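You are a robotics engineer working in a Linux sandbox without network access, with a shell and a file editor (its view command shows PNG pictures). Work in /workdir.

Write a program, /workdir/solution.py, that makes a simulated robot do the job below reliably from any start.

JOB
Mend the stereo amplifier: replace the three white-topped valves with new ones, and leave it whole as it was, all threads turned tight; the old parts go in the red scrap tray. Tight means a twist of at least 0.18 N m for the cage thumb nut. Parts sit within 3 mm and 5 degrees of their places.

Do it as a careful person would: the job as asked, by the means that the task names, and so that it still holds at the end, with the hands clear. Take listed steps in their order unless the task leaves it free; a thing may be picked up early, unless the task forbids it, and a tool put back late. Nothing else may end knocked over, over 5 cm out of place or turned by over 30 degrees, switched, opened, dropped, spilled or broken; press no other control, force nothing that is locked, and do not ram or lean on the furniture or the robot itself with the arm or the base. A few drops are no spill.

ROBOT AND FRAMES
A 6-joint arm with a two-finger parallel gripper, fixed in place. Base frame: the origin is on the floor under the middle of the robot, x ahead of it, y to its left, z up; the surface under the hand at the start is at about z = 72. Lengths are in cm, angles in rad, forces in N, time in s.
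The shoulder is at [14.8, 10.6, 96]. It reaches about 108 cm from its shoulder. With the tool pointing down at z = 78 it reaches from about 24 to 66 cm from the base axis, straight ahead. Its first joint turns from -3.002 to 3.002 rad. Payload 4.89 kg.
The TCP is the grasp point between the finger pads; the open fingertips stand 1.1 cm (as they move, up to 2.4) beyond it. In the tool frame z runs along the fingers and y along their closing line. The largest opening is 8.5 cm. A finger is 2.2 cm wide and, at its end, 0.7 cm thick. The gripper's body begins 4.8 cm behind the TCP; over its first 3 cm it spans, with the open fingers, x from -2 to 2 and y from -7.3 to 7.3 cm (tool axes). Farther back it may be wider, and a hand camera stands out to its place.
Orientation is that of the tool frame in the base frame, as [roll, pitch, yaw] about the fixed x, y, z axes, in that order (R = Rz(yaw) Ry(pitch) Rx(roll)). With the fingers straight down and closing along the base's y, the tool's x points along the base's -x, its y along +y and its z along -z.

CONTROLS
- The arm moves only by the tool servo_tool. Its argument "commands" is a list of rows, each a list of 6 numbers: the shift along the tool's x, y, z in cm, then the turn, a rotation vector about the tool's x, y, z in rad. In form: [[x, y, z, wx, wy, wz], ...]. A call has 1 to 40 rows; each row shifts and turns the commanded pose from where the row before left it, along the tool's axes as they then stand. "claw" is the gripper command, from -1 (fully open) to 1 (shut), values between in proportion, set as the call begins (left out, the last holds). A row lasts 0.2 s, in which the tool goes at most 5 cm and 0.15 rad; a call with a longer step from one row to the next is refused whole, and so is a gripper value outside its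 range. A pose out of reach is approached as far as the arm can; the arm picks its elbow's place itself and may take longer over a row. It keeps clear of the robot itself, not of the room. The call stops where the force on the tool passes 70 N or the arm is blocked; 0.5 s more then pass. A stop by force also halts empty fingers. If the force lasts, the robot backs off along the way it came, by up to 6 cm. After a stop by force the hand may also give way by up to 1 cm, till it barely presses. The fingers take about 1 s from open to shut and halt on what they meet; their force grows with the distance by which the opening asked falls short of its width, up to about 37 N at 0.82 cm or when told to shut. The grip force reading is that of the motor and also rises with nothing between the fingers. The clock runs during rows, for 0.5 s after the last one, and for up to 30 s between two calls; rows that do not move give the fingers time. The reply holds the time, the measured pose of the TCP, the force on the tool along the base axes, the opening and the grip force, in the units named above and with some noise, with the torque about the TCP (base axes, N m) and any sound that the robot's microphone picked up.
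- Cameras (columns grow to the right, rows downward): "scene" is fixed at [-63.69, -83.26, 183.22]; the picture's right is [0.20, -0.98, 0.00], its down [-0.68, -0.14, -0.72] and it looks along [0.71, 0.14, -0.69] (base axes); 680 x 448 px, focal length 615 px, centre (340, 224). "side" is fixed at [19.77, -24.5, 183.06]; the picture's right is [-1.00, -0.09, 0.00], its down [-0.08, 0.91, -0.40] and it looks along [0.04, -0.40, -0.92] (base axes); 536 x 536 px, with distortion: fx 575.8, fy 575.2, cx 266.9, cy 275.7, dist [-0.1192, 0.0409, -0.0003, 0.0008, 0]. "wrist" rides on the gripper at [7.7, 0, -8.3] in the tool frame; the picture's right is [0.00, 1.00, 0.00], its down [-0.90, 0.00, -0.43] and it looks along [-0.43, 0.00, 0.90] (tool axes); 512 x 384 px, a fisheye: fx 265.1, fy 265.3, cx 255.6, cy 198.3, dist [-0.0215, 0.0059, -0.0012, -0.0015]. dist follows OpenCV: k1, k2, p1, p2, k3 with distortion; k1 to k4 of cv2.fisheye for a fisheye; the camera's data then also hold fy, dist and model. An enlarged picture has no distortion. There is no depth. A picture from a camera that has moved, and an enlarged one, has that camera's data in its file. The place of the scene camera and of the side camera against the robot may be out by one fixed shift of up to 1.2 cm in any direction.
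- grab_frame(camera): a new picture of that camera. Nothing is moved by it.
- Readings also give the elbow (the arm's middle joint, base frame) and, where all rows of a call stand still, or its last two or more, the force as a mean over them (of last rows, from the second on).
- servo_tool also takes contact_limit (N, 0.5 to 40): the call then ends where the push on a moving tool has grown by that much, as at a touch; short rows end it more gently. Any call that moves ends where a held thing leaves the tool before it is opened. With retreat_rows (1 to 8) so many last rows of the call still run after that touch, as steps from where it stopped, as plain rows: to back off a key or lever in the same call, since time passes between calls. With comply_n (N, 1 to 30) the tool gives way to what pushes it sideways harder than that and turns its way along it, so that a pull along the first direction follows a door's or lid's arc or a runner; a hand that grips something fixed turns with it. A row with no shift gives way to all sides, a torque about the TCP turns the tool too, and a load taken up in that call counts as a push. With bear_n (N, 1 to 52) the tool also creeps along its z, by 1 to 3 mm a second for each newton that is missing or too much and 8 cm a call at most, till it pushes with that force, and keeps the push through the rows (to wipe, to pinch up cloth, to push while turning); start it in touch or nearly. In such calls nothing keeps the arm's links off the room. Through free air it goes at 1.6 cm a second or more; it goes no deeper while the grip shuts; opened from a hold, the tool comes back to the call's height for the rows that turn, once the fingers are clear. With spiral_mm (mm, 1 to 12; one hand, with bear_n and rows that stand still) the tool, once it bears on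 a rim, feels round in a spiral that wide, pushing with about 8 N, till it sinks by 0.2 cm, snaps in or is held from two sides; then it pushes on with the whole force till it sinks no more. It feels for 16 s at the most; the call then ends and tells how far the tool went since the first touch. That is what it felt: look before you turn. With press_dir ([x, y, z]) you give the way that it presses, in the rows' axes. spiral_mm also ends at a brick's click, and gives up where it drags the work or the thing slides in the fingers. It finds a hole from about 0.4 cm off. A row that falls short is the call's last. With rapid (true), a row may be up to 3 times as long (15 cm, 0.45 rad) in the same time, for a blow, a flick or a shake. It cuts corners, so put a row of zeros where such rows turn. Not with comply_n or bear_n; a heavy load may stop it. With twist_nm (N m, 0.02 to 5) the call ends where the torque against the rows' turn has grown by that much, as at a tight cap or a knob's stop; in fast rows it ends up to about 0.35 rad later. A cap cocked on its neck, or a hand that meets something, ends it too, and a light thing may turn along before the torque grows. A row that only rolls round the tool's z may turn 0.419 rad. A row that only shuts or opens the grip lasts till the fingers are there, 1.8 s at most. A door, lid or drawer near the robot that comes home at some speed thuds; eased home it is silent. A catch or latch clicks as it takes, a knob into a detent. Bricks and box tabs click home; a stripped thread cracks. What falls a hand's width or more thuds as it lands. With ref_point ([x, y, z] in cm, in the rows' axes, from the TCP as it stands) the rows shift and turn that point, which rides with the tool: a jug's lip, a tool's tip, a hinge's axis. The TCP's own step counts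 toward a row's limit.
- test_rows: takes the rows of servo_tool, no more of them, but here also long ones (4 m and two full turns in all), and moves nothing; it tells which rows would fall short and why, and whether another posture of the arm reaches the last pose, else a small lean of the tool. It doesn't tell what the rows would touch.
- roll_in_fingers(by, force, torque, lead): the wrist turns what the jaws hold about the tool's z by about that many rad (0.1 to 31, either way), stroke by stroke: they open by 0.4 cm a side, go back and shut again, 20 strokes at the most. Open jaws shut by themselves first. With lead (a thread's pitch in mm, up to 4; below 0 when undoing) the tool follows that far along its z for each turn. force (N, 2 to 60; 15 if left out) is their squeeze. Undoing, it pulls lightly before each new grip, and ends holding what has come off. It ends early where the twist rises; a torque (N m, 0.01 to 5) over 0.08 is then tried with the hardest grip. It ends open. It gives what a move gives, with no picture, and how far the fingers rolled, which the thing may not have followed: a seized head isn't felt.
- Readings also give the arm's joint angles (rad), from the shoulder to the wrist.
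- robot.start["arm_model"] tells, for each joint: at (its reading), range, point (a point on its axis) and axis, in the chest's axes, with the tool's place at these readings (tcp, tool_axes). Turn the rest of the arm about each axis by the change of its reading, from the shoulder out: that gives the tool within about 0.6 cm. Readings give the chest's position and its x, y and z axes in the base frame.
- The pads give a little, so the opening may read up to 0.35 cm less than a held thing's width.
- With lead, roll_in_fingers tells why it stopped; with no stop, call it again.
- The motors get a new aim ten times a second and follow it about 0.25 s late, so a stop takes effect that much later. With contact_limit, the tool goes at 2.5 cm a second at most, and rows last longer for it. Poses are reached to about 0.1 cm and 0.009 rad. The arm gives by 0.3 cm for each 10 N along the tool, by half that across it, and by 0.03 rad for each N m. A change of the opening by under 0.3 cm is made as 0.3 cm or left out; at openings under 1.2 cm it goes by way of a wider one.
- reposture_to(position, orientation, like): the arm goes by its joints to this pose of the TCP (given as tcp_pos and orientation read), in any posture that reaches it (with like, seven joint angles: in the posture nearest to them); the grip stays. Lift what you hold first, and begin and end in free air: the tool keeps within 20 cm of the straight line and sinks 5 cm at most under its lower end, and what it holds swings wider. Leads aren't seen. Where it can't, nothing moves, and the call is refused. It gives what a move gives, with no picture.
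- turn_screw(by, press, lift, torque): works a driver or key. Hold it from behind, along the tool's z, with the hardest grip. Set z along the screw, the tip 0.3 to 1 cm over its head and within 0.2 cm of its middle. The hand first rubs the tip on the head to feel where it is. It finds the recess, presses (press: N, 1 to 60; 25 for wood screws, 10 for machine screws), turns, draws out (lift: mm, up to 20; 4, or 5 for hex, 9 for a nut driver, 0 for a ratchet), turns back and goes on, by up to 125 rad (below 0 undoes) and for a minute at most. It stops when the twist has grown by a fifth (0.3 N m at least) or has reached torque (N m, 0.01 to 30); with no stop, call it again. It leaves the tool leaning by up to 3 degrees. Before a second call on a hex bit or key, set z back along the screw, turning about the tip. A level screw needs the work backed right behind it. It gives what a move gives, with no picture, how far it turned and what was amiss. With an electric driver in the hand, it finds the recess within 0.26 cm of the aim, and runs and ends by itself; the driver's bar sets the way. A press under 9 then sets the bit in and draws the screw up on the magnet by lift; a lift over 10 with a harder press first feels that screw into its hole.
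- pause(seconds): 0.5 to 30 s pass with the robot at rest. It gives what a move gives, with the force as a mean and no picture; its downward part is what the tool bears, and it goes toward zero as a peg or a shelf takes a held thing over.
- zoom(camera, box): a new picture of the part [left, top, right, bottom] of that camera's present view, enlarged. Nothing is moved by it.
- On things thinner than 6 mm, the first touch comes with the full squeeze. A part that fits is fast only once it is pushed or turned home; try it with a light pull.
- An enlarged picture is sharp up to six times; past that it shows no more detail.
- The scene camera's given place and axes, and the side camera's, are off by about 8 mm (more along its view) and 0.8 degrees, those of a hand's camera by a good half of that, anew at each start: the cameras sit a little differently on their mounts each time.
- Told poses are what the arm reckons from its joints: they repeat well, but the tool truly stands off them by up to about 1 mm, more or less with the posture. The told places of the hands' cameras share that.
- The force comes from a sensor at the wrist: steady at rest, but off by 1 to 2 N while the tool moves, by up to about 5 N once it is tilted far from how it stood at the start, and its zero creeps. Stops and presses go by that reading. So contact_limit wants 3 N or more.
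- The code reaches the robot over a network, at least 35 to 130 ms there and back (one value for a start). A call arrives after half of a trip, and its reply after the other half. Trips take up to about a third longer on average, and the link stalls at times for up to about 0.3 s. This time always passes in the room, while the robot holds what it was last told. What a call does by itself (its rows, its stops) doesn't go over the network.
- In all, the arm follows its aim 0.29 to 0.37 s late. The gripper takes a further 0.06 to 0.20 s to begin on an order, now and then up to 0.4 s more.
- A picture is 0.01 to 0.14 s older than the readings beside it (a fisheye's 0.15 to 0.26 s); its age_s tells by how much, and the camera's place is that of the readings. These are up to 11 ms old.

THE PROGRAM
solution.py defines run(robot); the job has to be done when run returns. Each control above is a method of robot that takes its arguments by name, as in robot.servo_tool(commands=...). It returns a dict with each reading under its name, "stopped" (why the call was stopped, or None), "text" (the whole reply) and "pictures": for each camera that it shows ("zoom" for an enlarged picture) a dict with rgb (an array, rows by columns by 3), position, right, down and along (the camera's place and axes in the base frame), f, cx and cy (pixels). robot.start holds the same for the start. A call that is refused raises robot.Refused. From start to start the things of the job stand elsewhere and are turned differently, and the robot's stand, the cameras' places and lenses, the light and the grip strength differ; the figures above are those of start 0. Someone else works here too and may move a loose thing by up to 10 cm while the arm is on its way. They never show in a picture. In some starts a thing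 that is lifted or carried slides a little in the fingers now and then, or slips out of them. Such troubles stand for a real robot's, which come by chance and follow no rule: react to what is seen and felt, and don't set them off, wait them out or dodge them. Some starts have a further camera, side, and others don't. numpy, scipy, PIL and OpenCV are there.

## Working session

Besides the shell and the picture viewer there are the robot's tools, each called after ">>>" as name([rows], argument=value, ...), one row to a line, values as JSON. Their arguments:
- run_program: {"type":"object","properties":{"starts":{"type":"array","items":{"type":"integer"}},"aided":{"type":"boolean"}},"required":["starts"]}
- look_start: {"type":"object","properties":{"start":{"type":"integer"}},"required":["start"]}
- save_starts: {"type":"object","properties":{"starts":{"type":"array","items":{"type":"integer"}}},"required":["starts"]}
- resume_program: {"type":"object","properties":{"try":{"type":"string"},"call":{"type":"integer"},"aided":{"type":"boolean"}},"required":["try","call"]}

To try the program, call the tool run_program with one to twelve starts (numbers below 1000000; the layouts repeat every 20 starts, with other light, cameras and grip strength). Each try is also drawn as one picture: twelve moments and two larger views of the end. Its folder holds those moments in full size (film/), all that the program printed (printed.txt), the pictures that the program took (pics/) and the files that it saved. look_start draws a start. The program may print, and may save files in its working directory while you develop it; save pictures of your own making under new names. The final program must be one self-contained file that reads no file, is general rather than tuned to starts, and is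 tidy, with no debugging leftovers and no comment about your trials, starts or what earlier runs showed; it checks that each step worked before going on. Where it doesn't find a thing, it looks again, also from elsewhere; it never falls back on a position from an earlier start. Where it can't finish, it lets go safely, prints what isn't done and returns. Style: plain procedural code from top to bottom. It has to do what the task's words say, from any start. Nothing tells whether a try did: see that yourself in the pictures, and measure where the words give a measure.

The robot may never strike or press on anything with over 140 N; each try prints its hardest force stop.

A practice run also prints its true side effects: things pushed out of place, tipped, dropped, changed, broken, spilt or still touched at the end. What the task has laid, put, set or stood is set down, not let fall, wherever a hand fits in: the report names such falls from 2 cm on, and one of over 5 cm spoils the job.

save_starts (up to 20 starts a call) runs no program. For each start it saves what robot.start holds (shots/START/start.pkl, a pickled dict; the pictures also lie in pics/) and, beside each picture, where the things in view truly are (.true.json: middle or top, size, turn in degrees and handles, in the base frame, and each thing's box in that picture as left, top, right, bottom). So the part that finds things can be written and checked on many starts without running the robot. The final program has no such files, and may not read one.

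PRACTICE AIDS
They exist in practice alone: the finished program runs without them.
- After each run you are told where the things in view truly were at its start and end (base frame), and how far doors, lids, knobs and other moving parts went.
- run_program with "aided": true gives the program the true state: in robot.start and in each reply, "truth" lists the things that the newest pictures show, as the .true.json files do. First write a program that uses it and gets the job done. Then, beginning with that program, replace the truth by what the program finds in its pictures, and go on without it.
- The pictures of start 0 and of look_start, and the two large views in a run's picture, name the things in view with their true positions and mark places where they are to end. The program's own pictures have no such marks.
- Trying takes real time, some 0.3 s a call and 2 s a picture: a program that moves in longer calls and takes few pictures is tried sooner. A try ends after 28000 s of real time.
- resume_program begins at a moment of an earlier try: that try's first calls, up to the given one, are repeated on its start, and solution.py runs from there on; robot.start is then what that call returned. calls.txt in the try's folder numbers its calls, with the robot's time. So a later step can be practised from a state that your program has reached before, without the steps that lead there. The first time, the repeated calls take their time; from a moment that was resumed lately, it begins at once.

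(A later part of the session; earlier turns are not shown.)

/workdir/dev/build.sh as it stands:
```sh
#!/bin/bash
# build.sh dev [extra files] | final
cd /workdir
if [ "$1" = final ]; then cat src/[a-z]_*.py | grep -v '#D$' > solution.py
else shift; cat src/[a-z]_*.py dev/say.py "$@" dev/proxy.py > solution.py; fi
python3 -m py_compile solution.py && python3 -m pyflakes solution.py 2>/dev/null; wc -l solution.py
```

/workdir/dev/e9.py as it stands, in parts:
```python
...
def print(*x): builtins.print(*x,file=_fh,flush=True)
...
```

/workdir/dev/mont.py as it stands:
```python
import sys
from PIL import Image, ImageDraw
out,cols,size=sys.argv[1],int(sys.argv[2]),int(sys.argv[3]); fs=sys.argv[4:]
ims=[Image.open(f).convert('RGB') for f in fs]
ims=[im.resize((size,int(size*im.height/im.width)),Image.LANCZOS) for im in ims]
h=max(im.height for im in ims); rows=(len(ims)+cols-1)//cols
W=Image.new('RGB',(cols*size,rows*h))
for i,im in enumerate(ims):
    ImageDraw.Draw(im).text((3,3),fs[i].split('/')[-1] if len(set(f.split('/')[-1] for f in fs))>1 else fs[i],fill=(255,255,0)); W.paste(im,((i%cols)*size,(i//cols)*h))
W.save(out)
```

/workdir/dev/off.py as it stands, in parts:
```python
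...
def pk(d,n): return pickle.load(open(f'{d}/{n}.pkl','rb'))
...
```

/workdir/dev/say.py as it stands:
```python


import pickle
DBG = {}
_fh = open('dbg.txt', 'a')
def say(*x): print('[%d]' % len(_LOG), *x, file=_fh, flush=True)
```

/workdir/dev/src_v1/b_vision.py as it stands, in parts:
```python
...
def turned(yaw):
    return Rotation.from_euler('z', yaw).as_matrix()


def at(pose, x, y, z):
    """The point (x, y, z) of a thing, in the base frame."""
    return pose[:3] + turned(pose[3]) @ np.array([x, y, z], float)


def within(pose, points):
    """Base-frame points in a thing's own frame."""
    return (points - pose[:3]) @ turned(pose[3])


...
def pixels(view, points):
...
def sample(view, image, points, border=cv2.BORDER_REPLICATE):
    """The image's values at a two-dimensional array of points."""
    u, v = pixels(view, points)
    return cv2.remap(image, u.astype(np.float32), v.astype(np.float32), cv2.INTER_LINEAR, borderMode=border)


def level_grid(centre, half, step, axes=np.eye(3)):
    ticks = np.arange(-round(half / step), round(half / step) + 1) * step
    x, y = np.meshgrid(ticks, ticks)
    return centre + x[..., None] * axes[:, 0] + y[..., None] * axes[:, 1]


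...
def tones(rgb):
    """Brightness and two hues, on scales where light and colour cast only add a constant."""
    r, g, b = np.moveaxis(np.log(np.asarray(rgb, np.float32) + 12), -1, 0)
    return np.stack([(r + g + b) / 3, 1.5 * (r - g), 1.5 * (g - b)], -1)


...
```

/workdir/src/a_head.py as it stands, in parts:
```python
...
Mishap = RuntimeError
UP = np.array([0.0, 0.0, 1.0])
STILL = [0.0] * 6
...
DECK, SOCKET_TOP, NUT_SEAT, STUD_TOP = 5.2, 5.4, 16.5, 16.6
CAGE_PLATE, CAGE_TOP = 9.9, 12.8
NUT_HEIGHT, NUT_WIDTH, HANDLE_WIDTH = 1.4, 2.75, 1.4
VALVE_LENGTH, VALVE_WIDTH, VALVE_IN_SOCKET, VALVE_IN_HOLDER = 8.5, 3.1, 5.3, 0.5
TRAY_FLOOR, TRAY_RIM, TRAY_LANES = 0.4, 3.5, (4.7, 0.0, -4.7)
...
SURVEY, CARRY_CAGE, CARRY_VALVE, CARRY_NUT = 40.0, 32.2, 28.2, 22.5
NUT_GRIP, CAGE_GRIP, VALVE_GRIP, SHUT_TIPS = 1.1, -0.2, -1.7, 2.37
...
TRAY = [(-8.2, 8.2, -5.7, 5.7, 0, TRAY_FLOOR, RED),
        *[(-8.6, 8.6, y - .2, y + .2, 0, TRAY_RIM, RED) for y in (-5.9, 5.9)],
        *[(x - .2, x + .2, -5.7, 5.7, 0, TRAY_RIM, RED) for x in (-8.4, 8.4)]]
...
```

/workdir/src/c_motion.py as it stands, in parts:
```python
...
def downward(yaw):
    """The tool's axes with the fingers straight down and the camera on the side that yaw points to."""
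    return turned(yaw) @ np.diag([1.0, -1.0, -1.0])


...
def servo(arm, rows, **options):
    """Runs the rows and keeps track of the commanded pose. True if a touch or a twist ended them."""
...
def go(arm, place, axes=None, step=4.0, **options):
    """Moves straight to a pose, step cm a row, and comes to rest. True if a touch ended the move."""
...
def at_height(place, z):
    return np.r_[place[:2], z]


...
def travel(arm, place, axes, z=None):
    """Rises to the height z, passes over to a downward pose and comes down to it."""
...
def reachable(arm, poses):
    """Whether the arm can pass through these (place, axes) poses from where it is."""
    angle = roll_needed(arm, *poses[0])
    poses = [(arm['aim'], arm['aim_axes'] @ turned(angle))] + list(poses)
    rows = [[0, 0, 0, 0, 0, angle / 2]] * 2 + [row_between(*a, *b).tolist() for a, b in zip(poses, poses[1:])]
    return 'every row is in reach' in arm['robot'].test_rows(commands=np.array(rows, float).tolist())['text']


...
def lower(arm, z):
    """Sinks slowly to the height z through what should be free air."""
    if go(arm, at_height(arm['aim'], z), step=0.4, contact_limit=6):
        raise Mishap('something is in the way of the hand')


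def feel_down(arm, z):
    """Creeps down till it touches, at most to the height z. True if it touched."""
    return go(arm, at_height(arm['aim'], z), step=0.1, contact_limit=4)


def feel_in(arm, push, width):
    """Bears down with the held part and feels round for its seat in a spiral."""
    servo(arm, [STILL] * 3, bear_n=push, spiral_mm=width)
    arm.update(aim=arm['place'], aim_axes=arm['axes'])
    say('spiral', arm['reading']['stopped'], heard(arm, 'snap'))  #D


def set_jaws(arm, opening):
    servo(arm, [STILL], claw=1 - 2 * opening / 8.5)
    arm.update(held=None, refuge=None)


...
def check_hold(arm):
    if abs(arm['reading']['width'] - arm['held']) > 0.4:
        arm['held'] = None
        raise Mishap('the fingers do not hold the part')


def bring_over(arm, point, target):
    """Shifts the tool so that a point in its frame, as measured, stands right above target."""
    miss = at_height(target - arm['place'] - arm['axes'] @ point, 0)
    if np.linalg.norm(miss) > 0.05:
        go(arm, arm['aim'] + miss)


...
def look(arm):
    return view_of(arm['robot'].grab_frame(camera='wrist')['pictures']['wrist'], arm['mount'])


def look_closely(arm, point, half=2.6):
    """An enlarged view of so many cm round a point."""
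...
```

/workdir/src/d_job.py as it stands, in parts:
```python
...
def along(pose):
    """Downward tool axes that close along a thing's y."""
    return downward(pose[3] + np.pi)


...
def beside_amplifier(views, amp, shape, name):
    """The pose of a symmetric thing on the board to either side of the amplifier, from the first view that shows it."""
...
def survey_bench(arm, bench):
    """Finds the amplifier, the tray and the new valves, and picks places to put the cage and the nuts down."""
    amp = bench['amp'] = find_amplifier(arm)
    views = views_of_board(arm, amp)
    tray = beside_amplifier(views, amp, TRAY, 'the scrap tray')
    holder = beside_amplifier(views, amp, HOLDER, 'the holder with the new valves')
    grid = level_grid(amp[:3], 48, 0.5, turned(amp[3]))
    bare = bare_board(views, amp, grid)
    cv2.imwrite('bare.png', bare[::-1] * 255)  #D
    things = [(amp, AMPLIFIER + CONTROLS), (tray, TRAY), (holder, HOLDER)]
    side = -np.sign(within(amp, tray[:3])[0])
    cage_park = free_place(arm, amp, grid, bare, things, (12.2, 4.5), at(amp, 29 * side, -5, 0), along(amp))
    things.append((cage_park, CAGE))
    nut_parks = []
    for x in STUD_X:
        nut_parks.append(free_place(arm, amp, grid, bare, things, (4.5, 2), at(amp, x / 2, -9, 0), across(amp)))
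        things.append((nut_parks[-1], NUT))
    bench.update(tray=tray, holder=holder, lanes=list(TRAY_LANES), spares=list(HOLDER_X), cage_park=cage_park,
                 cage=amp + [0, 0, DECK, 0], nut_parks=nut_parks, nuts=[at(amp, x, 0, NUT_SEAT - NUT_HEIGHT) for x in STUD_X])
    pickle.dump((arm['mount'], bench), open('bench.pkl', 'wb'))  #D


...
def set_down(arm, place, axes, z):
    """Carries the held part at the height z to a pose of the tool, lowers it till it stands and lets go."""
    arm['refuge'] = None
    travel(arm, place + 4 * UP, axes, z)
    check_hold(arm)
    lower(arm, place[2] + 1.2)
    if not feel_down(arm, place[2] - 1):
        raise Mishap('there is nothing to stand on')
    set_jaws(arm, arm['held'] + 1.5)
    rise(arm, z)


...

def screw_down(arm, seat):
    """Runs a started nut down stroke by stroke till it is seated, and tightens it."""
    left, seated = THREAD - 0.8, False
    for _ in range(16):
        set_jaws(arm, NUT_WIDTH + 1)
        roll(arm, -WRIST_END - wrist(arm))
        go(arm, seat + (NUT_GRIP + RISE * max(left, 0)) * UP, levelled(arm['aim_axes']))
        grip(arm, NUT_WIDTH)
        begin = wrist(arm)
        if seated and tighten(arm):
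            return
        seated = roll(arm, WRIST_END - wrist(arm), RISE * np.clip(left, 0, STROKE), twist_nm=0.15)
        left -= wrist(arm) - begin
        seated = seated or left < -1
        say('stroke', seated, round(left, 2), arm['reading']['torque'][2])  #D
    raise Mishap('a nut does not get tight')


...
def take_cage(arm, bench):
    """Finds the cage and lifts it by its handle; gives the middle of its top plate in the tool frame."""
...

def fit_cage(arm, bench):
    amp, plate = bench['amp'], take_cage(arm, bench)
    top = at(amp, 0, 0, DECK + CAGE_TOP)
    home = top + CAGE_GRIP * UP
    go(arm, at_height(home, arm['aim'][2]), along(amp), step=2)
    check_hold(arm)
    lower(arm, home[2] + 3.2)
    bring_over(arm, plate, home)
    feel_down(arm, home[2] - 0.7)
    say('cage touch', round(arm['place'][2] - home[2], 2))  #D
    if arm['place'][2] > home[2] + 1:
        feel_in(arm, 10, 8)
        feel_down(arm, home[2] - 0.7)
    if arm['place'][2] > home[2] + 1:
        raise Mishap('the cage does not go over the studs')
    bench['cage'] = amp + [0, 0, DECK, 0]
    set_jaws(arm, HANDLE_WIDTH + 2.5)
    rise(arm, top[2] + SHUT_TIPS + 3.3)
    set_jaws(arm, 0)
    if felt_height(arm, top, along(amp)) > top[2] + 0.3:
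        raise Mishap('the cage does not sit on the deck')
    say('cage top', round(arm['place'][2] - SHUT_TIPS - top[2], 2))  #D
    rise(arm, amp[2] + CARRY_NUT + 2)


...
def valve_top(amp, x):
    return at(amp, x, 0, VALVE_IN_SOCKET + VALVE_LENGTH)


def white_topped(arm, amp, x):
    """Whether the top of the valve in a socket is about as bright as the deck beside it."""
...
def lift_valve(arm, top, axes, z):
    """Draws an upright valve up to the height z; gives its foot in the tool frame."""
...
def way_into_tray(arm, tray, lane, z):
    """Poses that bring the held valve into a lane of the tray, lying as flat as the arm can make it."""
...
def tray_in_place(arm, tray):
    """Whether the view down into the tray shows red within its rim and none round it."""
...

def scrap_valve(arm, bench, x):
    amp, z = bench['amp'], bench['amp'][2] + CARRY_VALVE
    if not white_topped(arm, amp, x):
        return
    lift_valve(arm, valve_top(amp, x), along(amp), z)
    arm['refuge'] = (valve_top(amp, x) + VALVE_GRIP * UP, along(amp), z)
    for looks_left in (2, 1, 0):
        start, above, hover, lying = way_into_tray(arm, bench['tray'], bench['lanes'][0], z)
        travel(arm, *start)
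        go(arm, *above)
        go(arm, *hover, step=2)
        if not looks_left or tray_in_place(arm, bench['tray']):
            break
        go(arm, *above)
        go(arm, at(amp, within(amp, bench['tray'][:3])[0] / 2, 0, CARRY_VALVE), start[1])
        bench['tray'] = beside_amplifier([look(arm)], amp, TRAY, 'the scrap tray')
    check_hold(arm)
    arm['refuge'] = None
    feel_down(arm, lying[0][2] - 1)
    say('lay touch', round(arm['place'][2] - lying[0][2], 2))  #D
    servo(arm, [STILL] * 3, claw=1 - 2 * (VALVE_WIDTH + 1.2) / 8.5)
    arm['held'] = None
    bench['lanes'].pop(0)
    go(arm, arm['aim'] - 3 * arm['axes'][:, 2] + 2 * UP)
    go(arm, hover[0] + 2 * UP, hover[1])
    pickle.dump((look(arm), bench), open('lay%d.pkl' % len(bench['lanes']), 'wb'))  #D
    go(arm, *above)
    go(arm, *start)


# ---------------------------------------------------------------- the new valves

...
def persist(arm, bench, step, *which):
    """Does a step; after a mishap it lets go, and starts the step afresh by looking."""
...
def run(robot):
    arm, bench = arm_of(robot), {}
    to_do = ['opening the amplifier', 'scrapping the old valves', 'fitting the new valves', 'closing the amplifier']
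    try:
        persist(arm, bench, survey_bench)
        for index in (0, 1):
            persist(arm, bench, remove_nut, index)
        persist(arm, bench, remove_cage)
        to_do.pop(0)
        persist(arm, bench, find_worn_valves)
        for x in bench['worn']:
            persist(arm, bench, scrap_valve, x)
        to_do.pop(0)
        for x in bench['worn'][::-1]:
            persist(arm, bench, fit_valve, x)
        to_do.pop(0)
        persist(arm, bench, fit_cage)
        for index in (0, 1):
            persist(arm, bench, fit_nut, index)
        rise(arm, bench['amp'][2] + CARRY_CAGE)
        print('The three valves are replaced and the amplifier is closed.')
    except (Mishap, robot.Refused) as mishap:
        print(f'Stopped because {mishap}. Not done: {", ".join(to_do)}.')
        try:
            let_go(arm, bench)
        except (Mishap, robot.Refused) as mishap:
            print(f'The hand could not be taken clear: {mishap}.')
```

```bash
cd /workdir && python3 - <<'E'
p='src/d_job.py'; s=open(p).read()
def rep(a,b):
    global s
    assert s.count(a)==1,(s.count(a),a); s=s.replace(a,b)
rep("    lower(arm, place[2] + 1.2)\n","    lower(arm, place[2] + 2.2)\n")
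rep("    screw_down(arm, seat)\n    set_jaws(arm, NUT_WIDTH + 1.5)\n","    screw_down(arm, seat)\n    bench['nuts'][index] = seat - NUT_HEIGHT * UP\n    set_jaws(arm, NUT_WIDTH + 1.5)\n")
a=s.index("def fit_cage"); b=s.index("    bench['cage'] = amp + [0, 0, DECK, 0]\n")
s=s[:a]+'''def held_by_studs(arm):
    """Whether the cage in the fingers, raised a little, is kept from moving sideways."""
    place = arm['aim'] + 0.3 * UP
    go(arm, place)
    held = go(arm, place + arm['axes'][:, 1], step=0.1, contact_limit=4)
    go(arm, place, step=0.3)
    feel_down(arm, place[2] - 1)
    say('held by studs', held)  #D
    return held


def fit_cage(arm, bench):
    amp, plate = bench['amp'], take_cage(arm, bench)
    top = at(amp, 0, 0, DECK + CAGE_TOP)
    home = top + CAGE_GRIP * UP
    go(arm, at_height(home, arm['aim'][2]), along(amp), step=2)
    check_hold(arm)
    lower(arm, home[2] + 3.8)
    bring_over(arm, plate, home)
    feel_down(arm, home[2] - 0.7)
    say('cage touch', round(arm['place'][2] - home[2], 2))  #D
    if arm['place'][2] > home[2] + 1 and not held_by_studs(arm):
        feel_in(arm, 10, 8)
        feel_down(arm, home[2] - 0.7)
        if not held_by_studs(arm):
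            raise Mishap('the cage does not go over the studs')
'''+s[b:]
open(p,'w').write(s)
E
python3 - <<'E'
import sys; sys.path.insert(0,'dev')
from off import *
import subprocess
fs=[]
for d in ['runs/020_start40','runs/020_start21','runs/020_start46']:
    for k in (2,1,0):
        v,b=pk(d,'lay%d'%k); im=v['rgb'].copy()
        lane=TRAY_LANES[2-k]
        for y in (-4.2,0,4.2):
            u,w=pixels(v,at(b['tray'],lane,y,2)); cv2.circle(im,(int(u),int(w)),2,(0,255,0),-1)
        f='v/l%d.png'%len(fs); Image.fromarray(im).save(f); fs.append(f)
subprocess.run(['python3','dev/mont.py','v/m.png','3','512']+fs)
E
```

```text
(no output)
```

View /workdir/v/m.png

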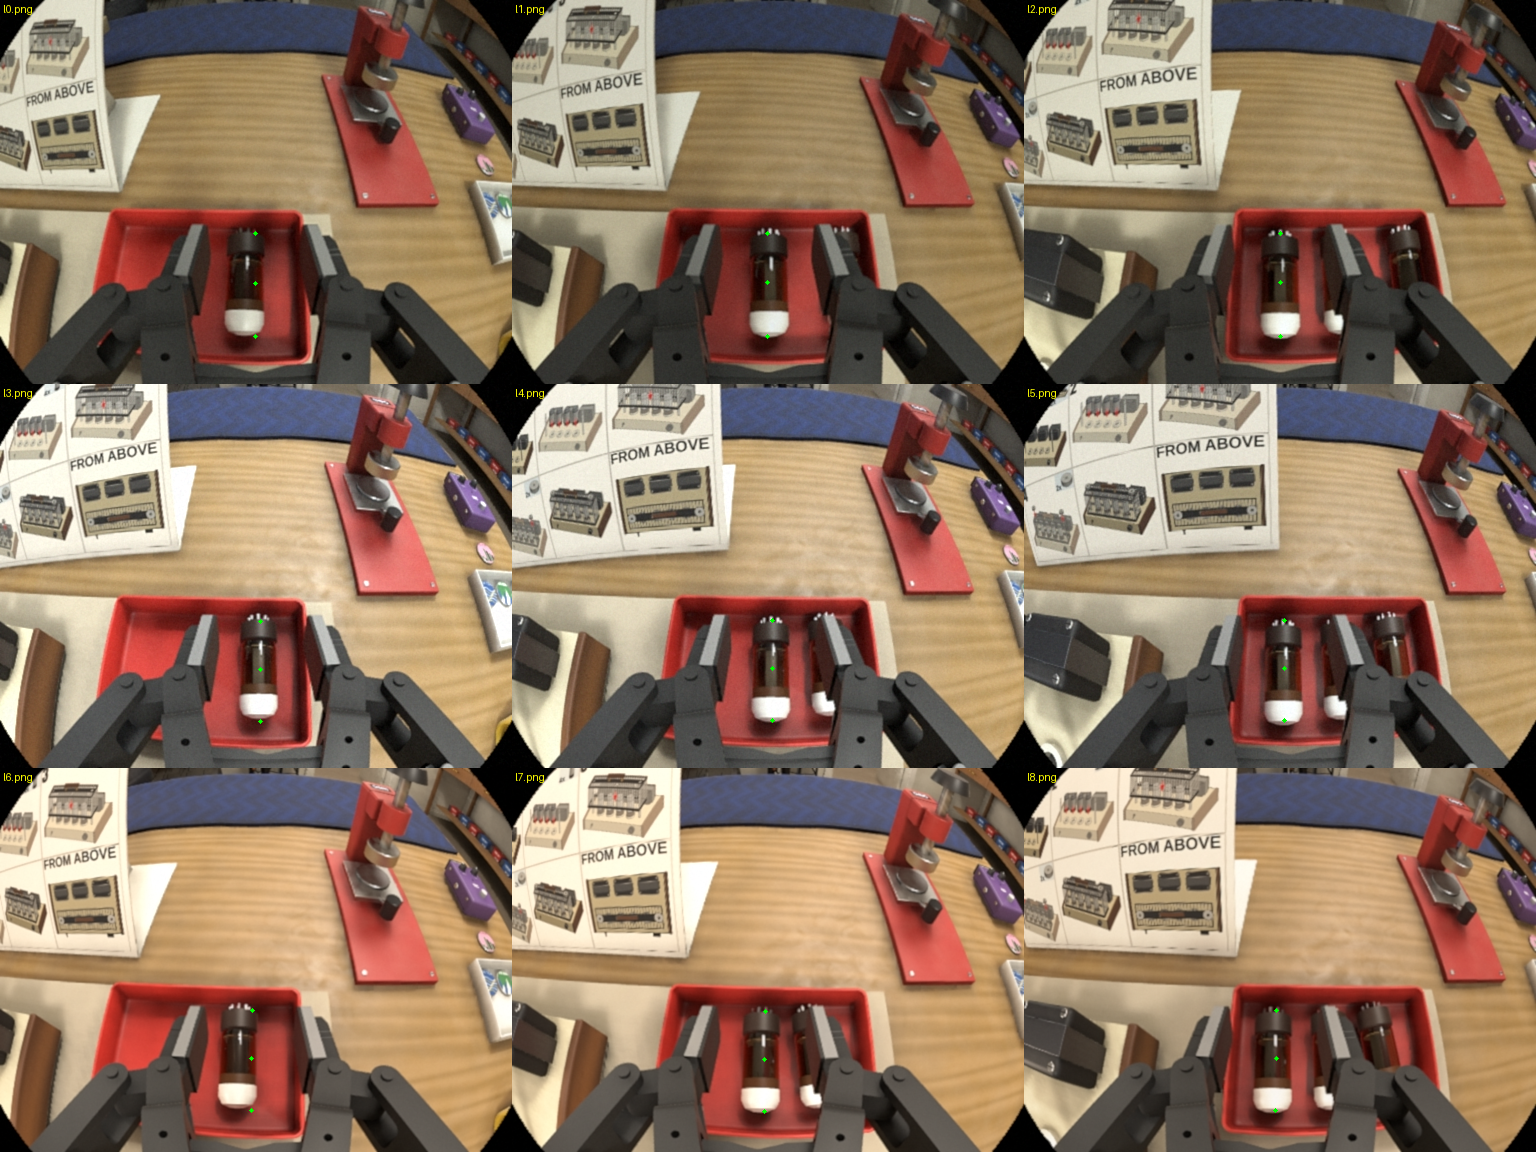

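```bash
cd /workdir && python3 - <<'E'
import sys; sys.path.insert(0,'dev')
from off import *
for d in sorted(glob.glob('runs/020_start*')):
    out=[]
    for k in (2,1,0):
        v,b=pk(d,'lay%d'%k); tray=b['tray']
        g=level_grid(at(tray,0,0,2.5),8,0.2,turned(tray[3]))[13:-13]
        rgb=sample(v,v['rgb'].astype(np.float32),g); t=tones(rgb)
        red=t[...,1]>1
        ref=np.median(rgb[red],0)
        mn=rgb.min(-1)
        out.append('%s %s'%(ref.round(),[round(float((mn>f*ref[0]).sum()*.04),1) for f in (0.6,0.8,1.0,1.2)]))
    print(d[-2:],' | '.join(out))
E
```

```text
21 [159.  52.  45.] [12.3, 9.6, 8.2, 3.8] | [114.  36.  31.] [70.0, 22.0, 17.5, 16.0] | [86. 27. 22.] [82.6, 55.0, 20.1, 14.7]
22 [139.  44.  38.] [11.4, 9.7, 8.2, 3.9] | [129.  40.  36.] [31.0, 16.4, 14.6, 12.3] | [106.  30.  25.] [56.3, 13.8, 11.2, 9.7]
32 [126.  39.  35.] [11.1, 9.7, 4.9, 3.7] | [116.  35.  32.] [22.0, 16.5, 14.7, 9.6] | [106.  35.  31.] [48.9, 15.0, 11.4, 10.2]
39 [173.  61.  54.] [11.2, 8.9, 7.0, 3.7] | [109.  35.  30.] [59.8, 19.2, 15.4, 13.4] | [103.  30.  25.] [79.6, 34.7, 12.6, 9.8]
40 [123.  39.  32.] [10.5, 9.0, 4.6, 3.5] | [110.  38.  32.] [18.5, 15.0, 9.8, 4.8] | [94. 30. 25.] [37.5, 15.0, 13.4, 11.7]
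41 [111.  34.  29.] [10.4, 9.3, 7.6, 3.9] | [92. 26. 22.] [40.8, 18.5, 16.7, 15.2] | [86. 26. 21.] [59.8, 23.0, 13.8, 12.4]
43 [147.  47.  40.] [10.4, 9.2, 7.1, 4.2] | [129.  40.  35.] [33.5, 18.0, 16.5, 15.2] | [96. 30. 23.] [59.2, 18.4, 13.0, 12.0]
44 [159.  52.  48.] [12.2, 9.6, 8.3, 3.9] | [116.  34.  31.] [38.9, 18.9, 17.0, 15.8] | [102.  31.  27.] [76.4, 31.2, 13.4, 11.6]
46 [158.  53.  44.] [10.8, 9.0, 4.4, 3.5] | [127.  39.  32.] [32.5, 17.7, 15.9, 13.6] | [106.  31.  24.] [50.8, 14.4, 12.0, 10.6]
49 [165.  54.  51.] [12.3, 9.8, 8.4, 3.6] | [110.  36.  33.] [79.6, 33.4, 18.2, 15.8] | [97. 28. 24.] [77.4, 52.5, 17.9, 13.0]
50 [138.  44.  39.] [11.8, 10.0, 8.0, 3.5] | [107.  32.  28.] [38.0, 17.5, 15.2, 13.2] | [101.  29.  23.] [61.6, 19.6, 12.1, 10.4]
53 [132.  39.  33.] [11.3, 10.0, 4.7, 3.9] | [98. 29. 25.] [20.5, 17.2, 15.4, 8.7] | [90. 27. 22.] [36.4, 13.9, 11.7, 10.5]
```

```bash
cd /workdir && python3 - <<'E'
p='src/d_job.py'; s=open(p).read()
def rep(a,b):
    global s
    assert s.count(a)==1,(s.count(a),a); s=s.replace(a,b)
a=s.index("def scrap_valve"); b=s.index("# ---------------------------------------------------------------- the new valves")
s=s[:a]+'''def lay_in_tray(arm, bench, lane):
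    amp, z = bench['amp'], bench['amp'][2] + CARRY_VALVE
    for looks_left in (2, 1, 0):
        start, above, hover, lying = way_into_tray(arm, bench['tray'], lane, z)
        travel(arm, *start)
        go(arm, *above)
        go(arm, *hover, step=2)
        if not looks_left or tray_in_place(arm, bench['tray']):
            break
        go(arm, *above)
        go(arm, at(amp, within(amp, bench['tray'][:3])[0] / 2, 0, CARRY_VALVE), start[1])
        bench['tray'] = beside_amplifier([look(arm)], amp, TRAY, 'the scrap tray')
    check_hold(arm)
    arm['refuge'] = None
    feel_down(arm, lying[0][2] - 1)
    say('lay touch', round(arm['place'][2] - lying[0][2], 2))  #D
    servo(arm, [STILL] * 3, claw=1 - 2 * (VALVE_WIDTH + 1.2) / 8.5)
    arm['held'] = None
    go(arm, arm['aim'] - 3 * arm['axes'][:, 2] + 2 * UP)
    go(arm, *above)
    go(arm, *start)


def valves_in_tray(arm, bench):
    """How many white tops a view from above shows in the tray."""
    amp, tray = bench['amp'], bench['tray']
    axes = downward(tray[3] + np.pi / 2)
    for share in (0.8, 0.6, 0.4):
        above = at(amp, within(amp, tray[:3])[0] * share, 0, CARRY_VALVE)
        if reachable(arm, [(above, axes)]):
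            travel(arm, above, axes)
            break
    view = look_closely(arm, tray[:3], 11)
    pickle.dump((view, bench), open('lay%d.pkl' % len(_LOG), 'wb'))  #D
    colours = sample(view, view['rgb'], level_grid(at(tray, 0, 0, 2.5), 8, 0.2, turned(tray[3]))[13:-13])
    white = colours.min(-1) > np.median(colours[..., 0])
    say('white area', share, white.sum() * 0.2 ** 2)  #D
    return 3
    return round(white.sum() * 0.2 ** 2 / WHITE_TOP)


def scrap_valve(arm, bench, index):
    amp, x, z = bench['amp'], bench['worn'][index], bench['amp'][2] + CARRY_VALVE
    if white_topped(arm, amp, x):
        lift_valve(arm, valve_top(amp, x), along(amp), z)
        arm['refuge'] = (valve_top(amp, x) + VALVE_GRIP * UP, along(amp), z)
        lay_in_tray(arm, bench, TRAY_LANES[index])
    if valves_in_tray(arm, bench) <= index:
        raise Mishap('an old valve is missing from the tray')


'''+s[b:]
rep("lanes=list(TRAY_LANES), ","")
rep("""        for x in bench['worn']:
            persist(arm, bench, scrap_valve, x)""","""        for index in range(3):
            persist(arm, bench, scrap_valve, index)""")
open(p,'w').write(s)
E
dev/build.sh dev
```

```text
1259 solution.py
```

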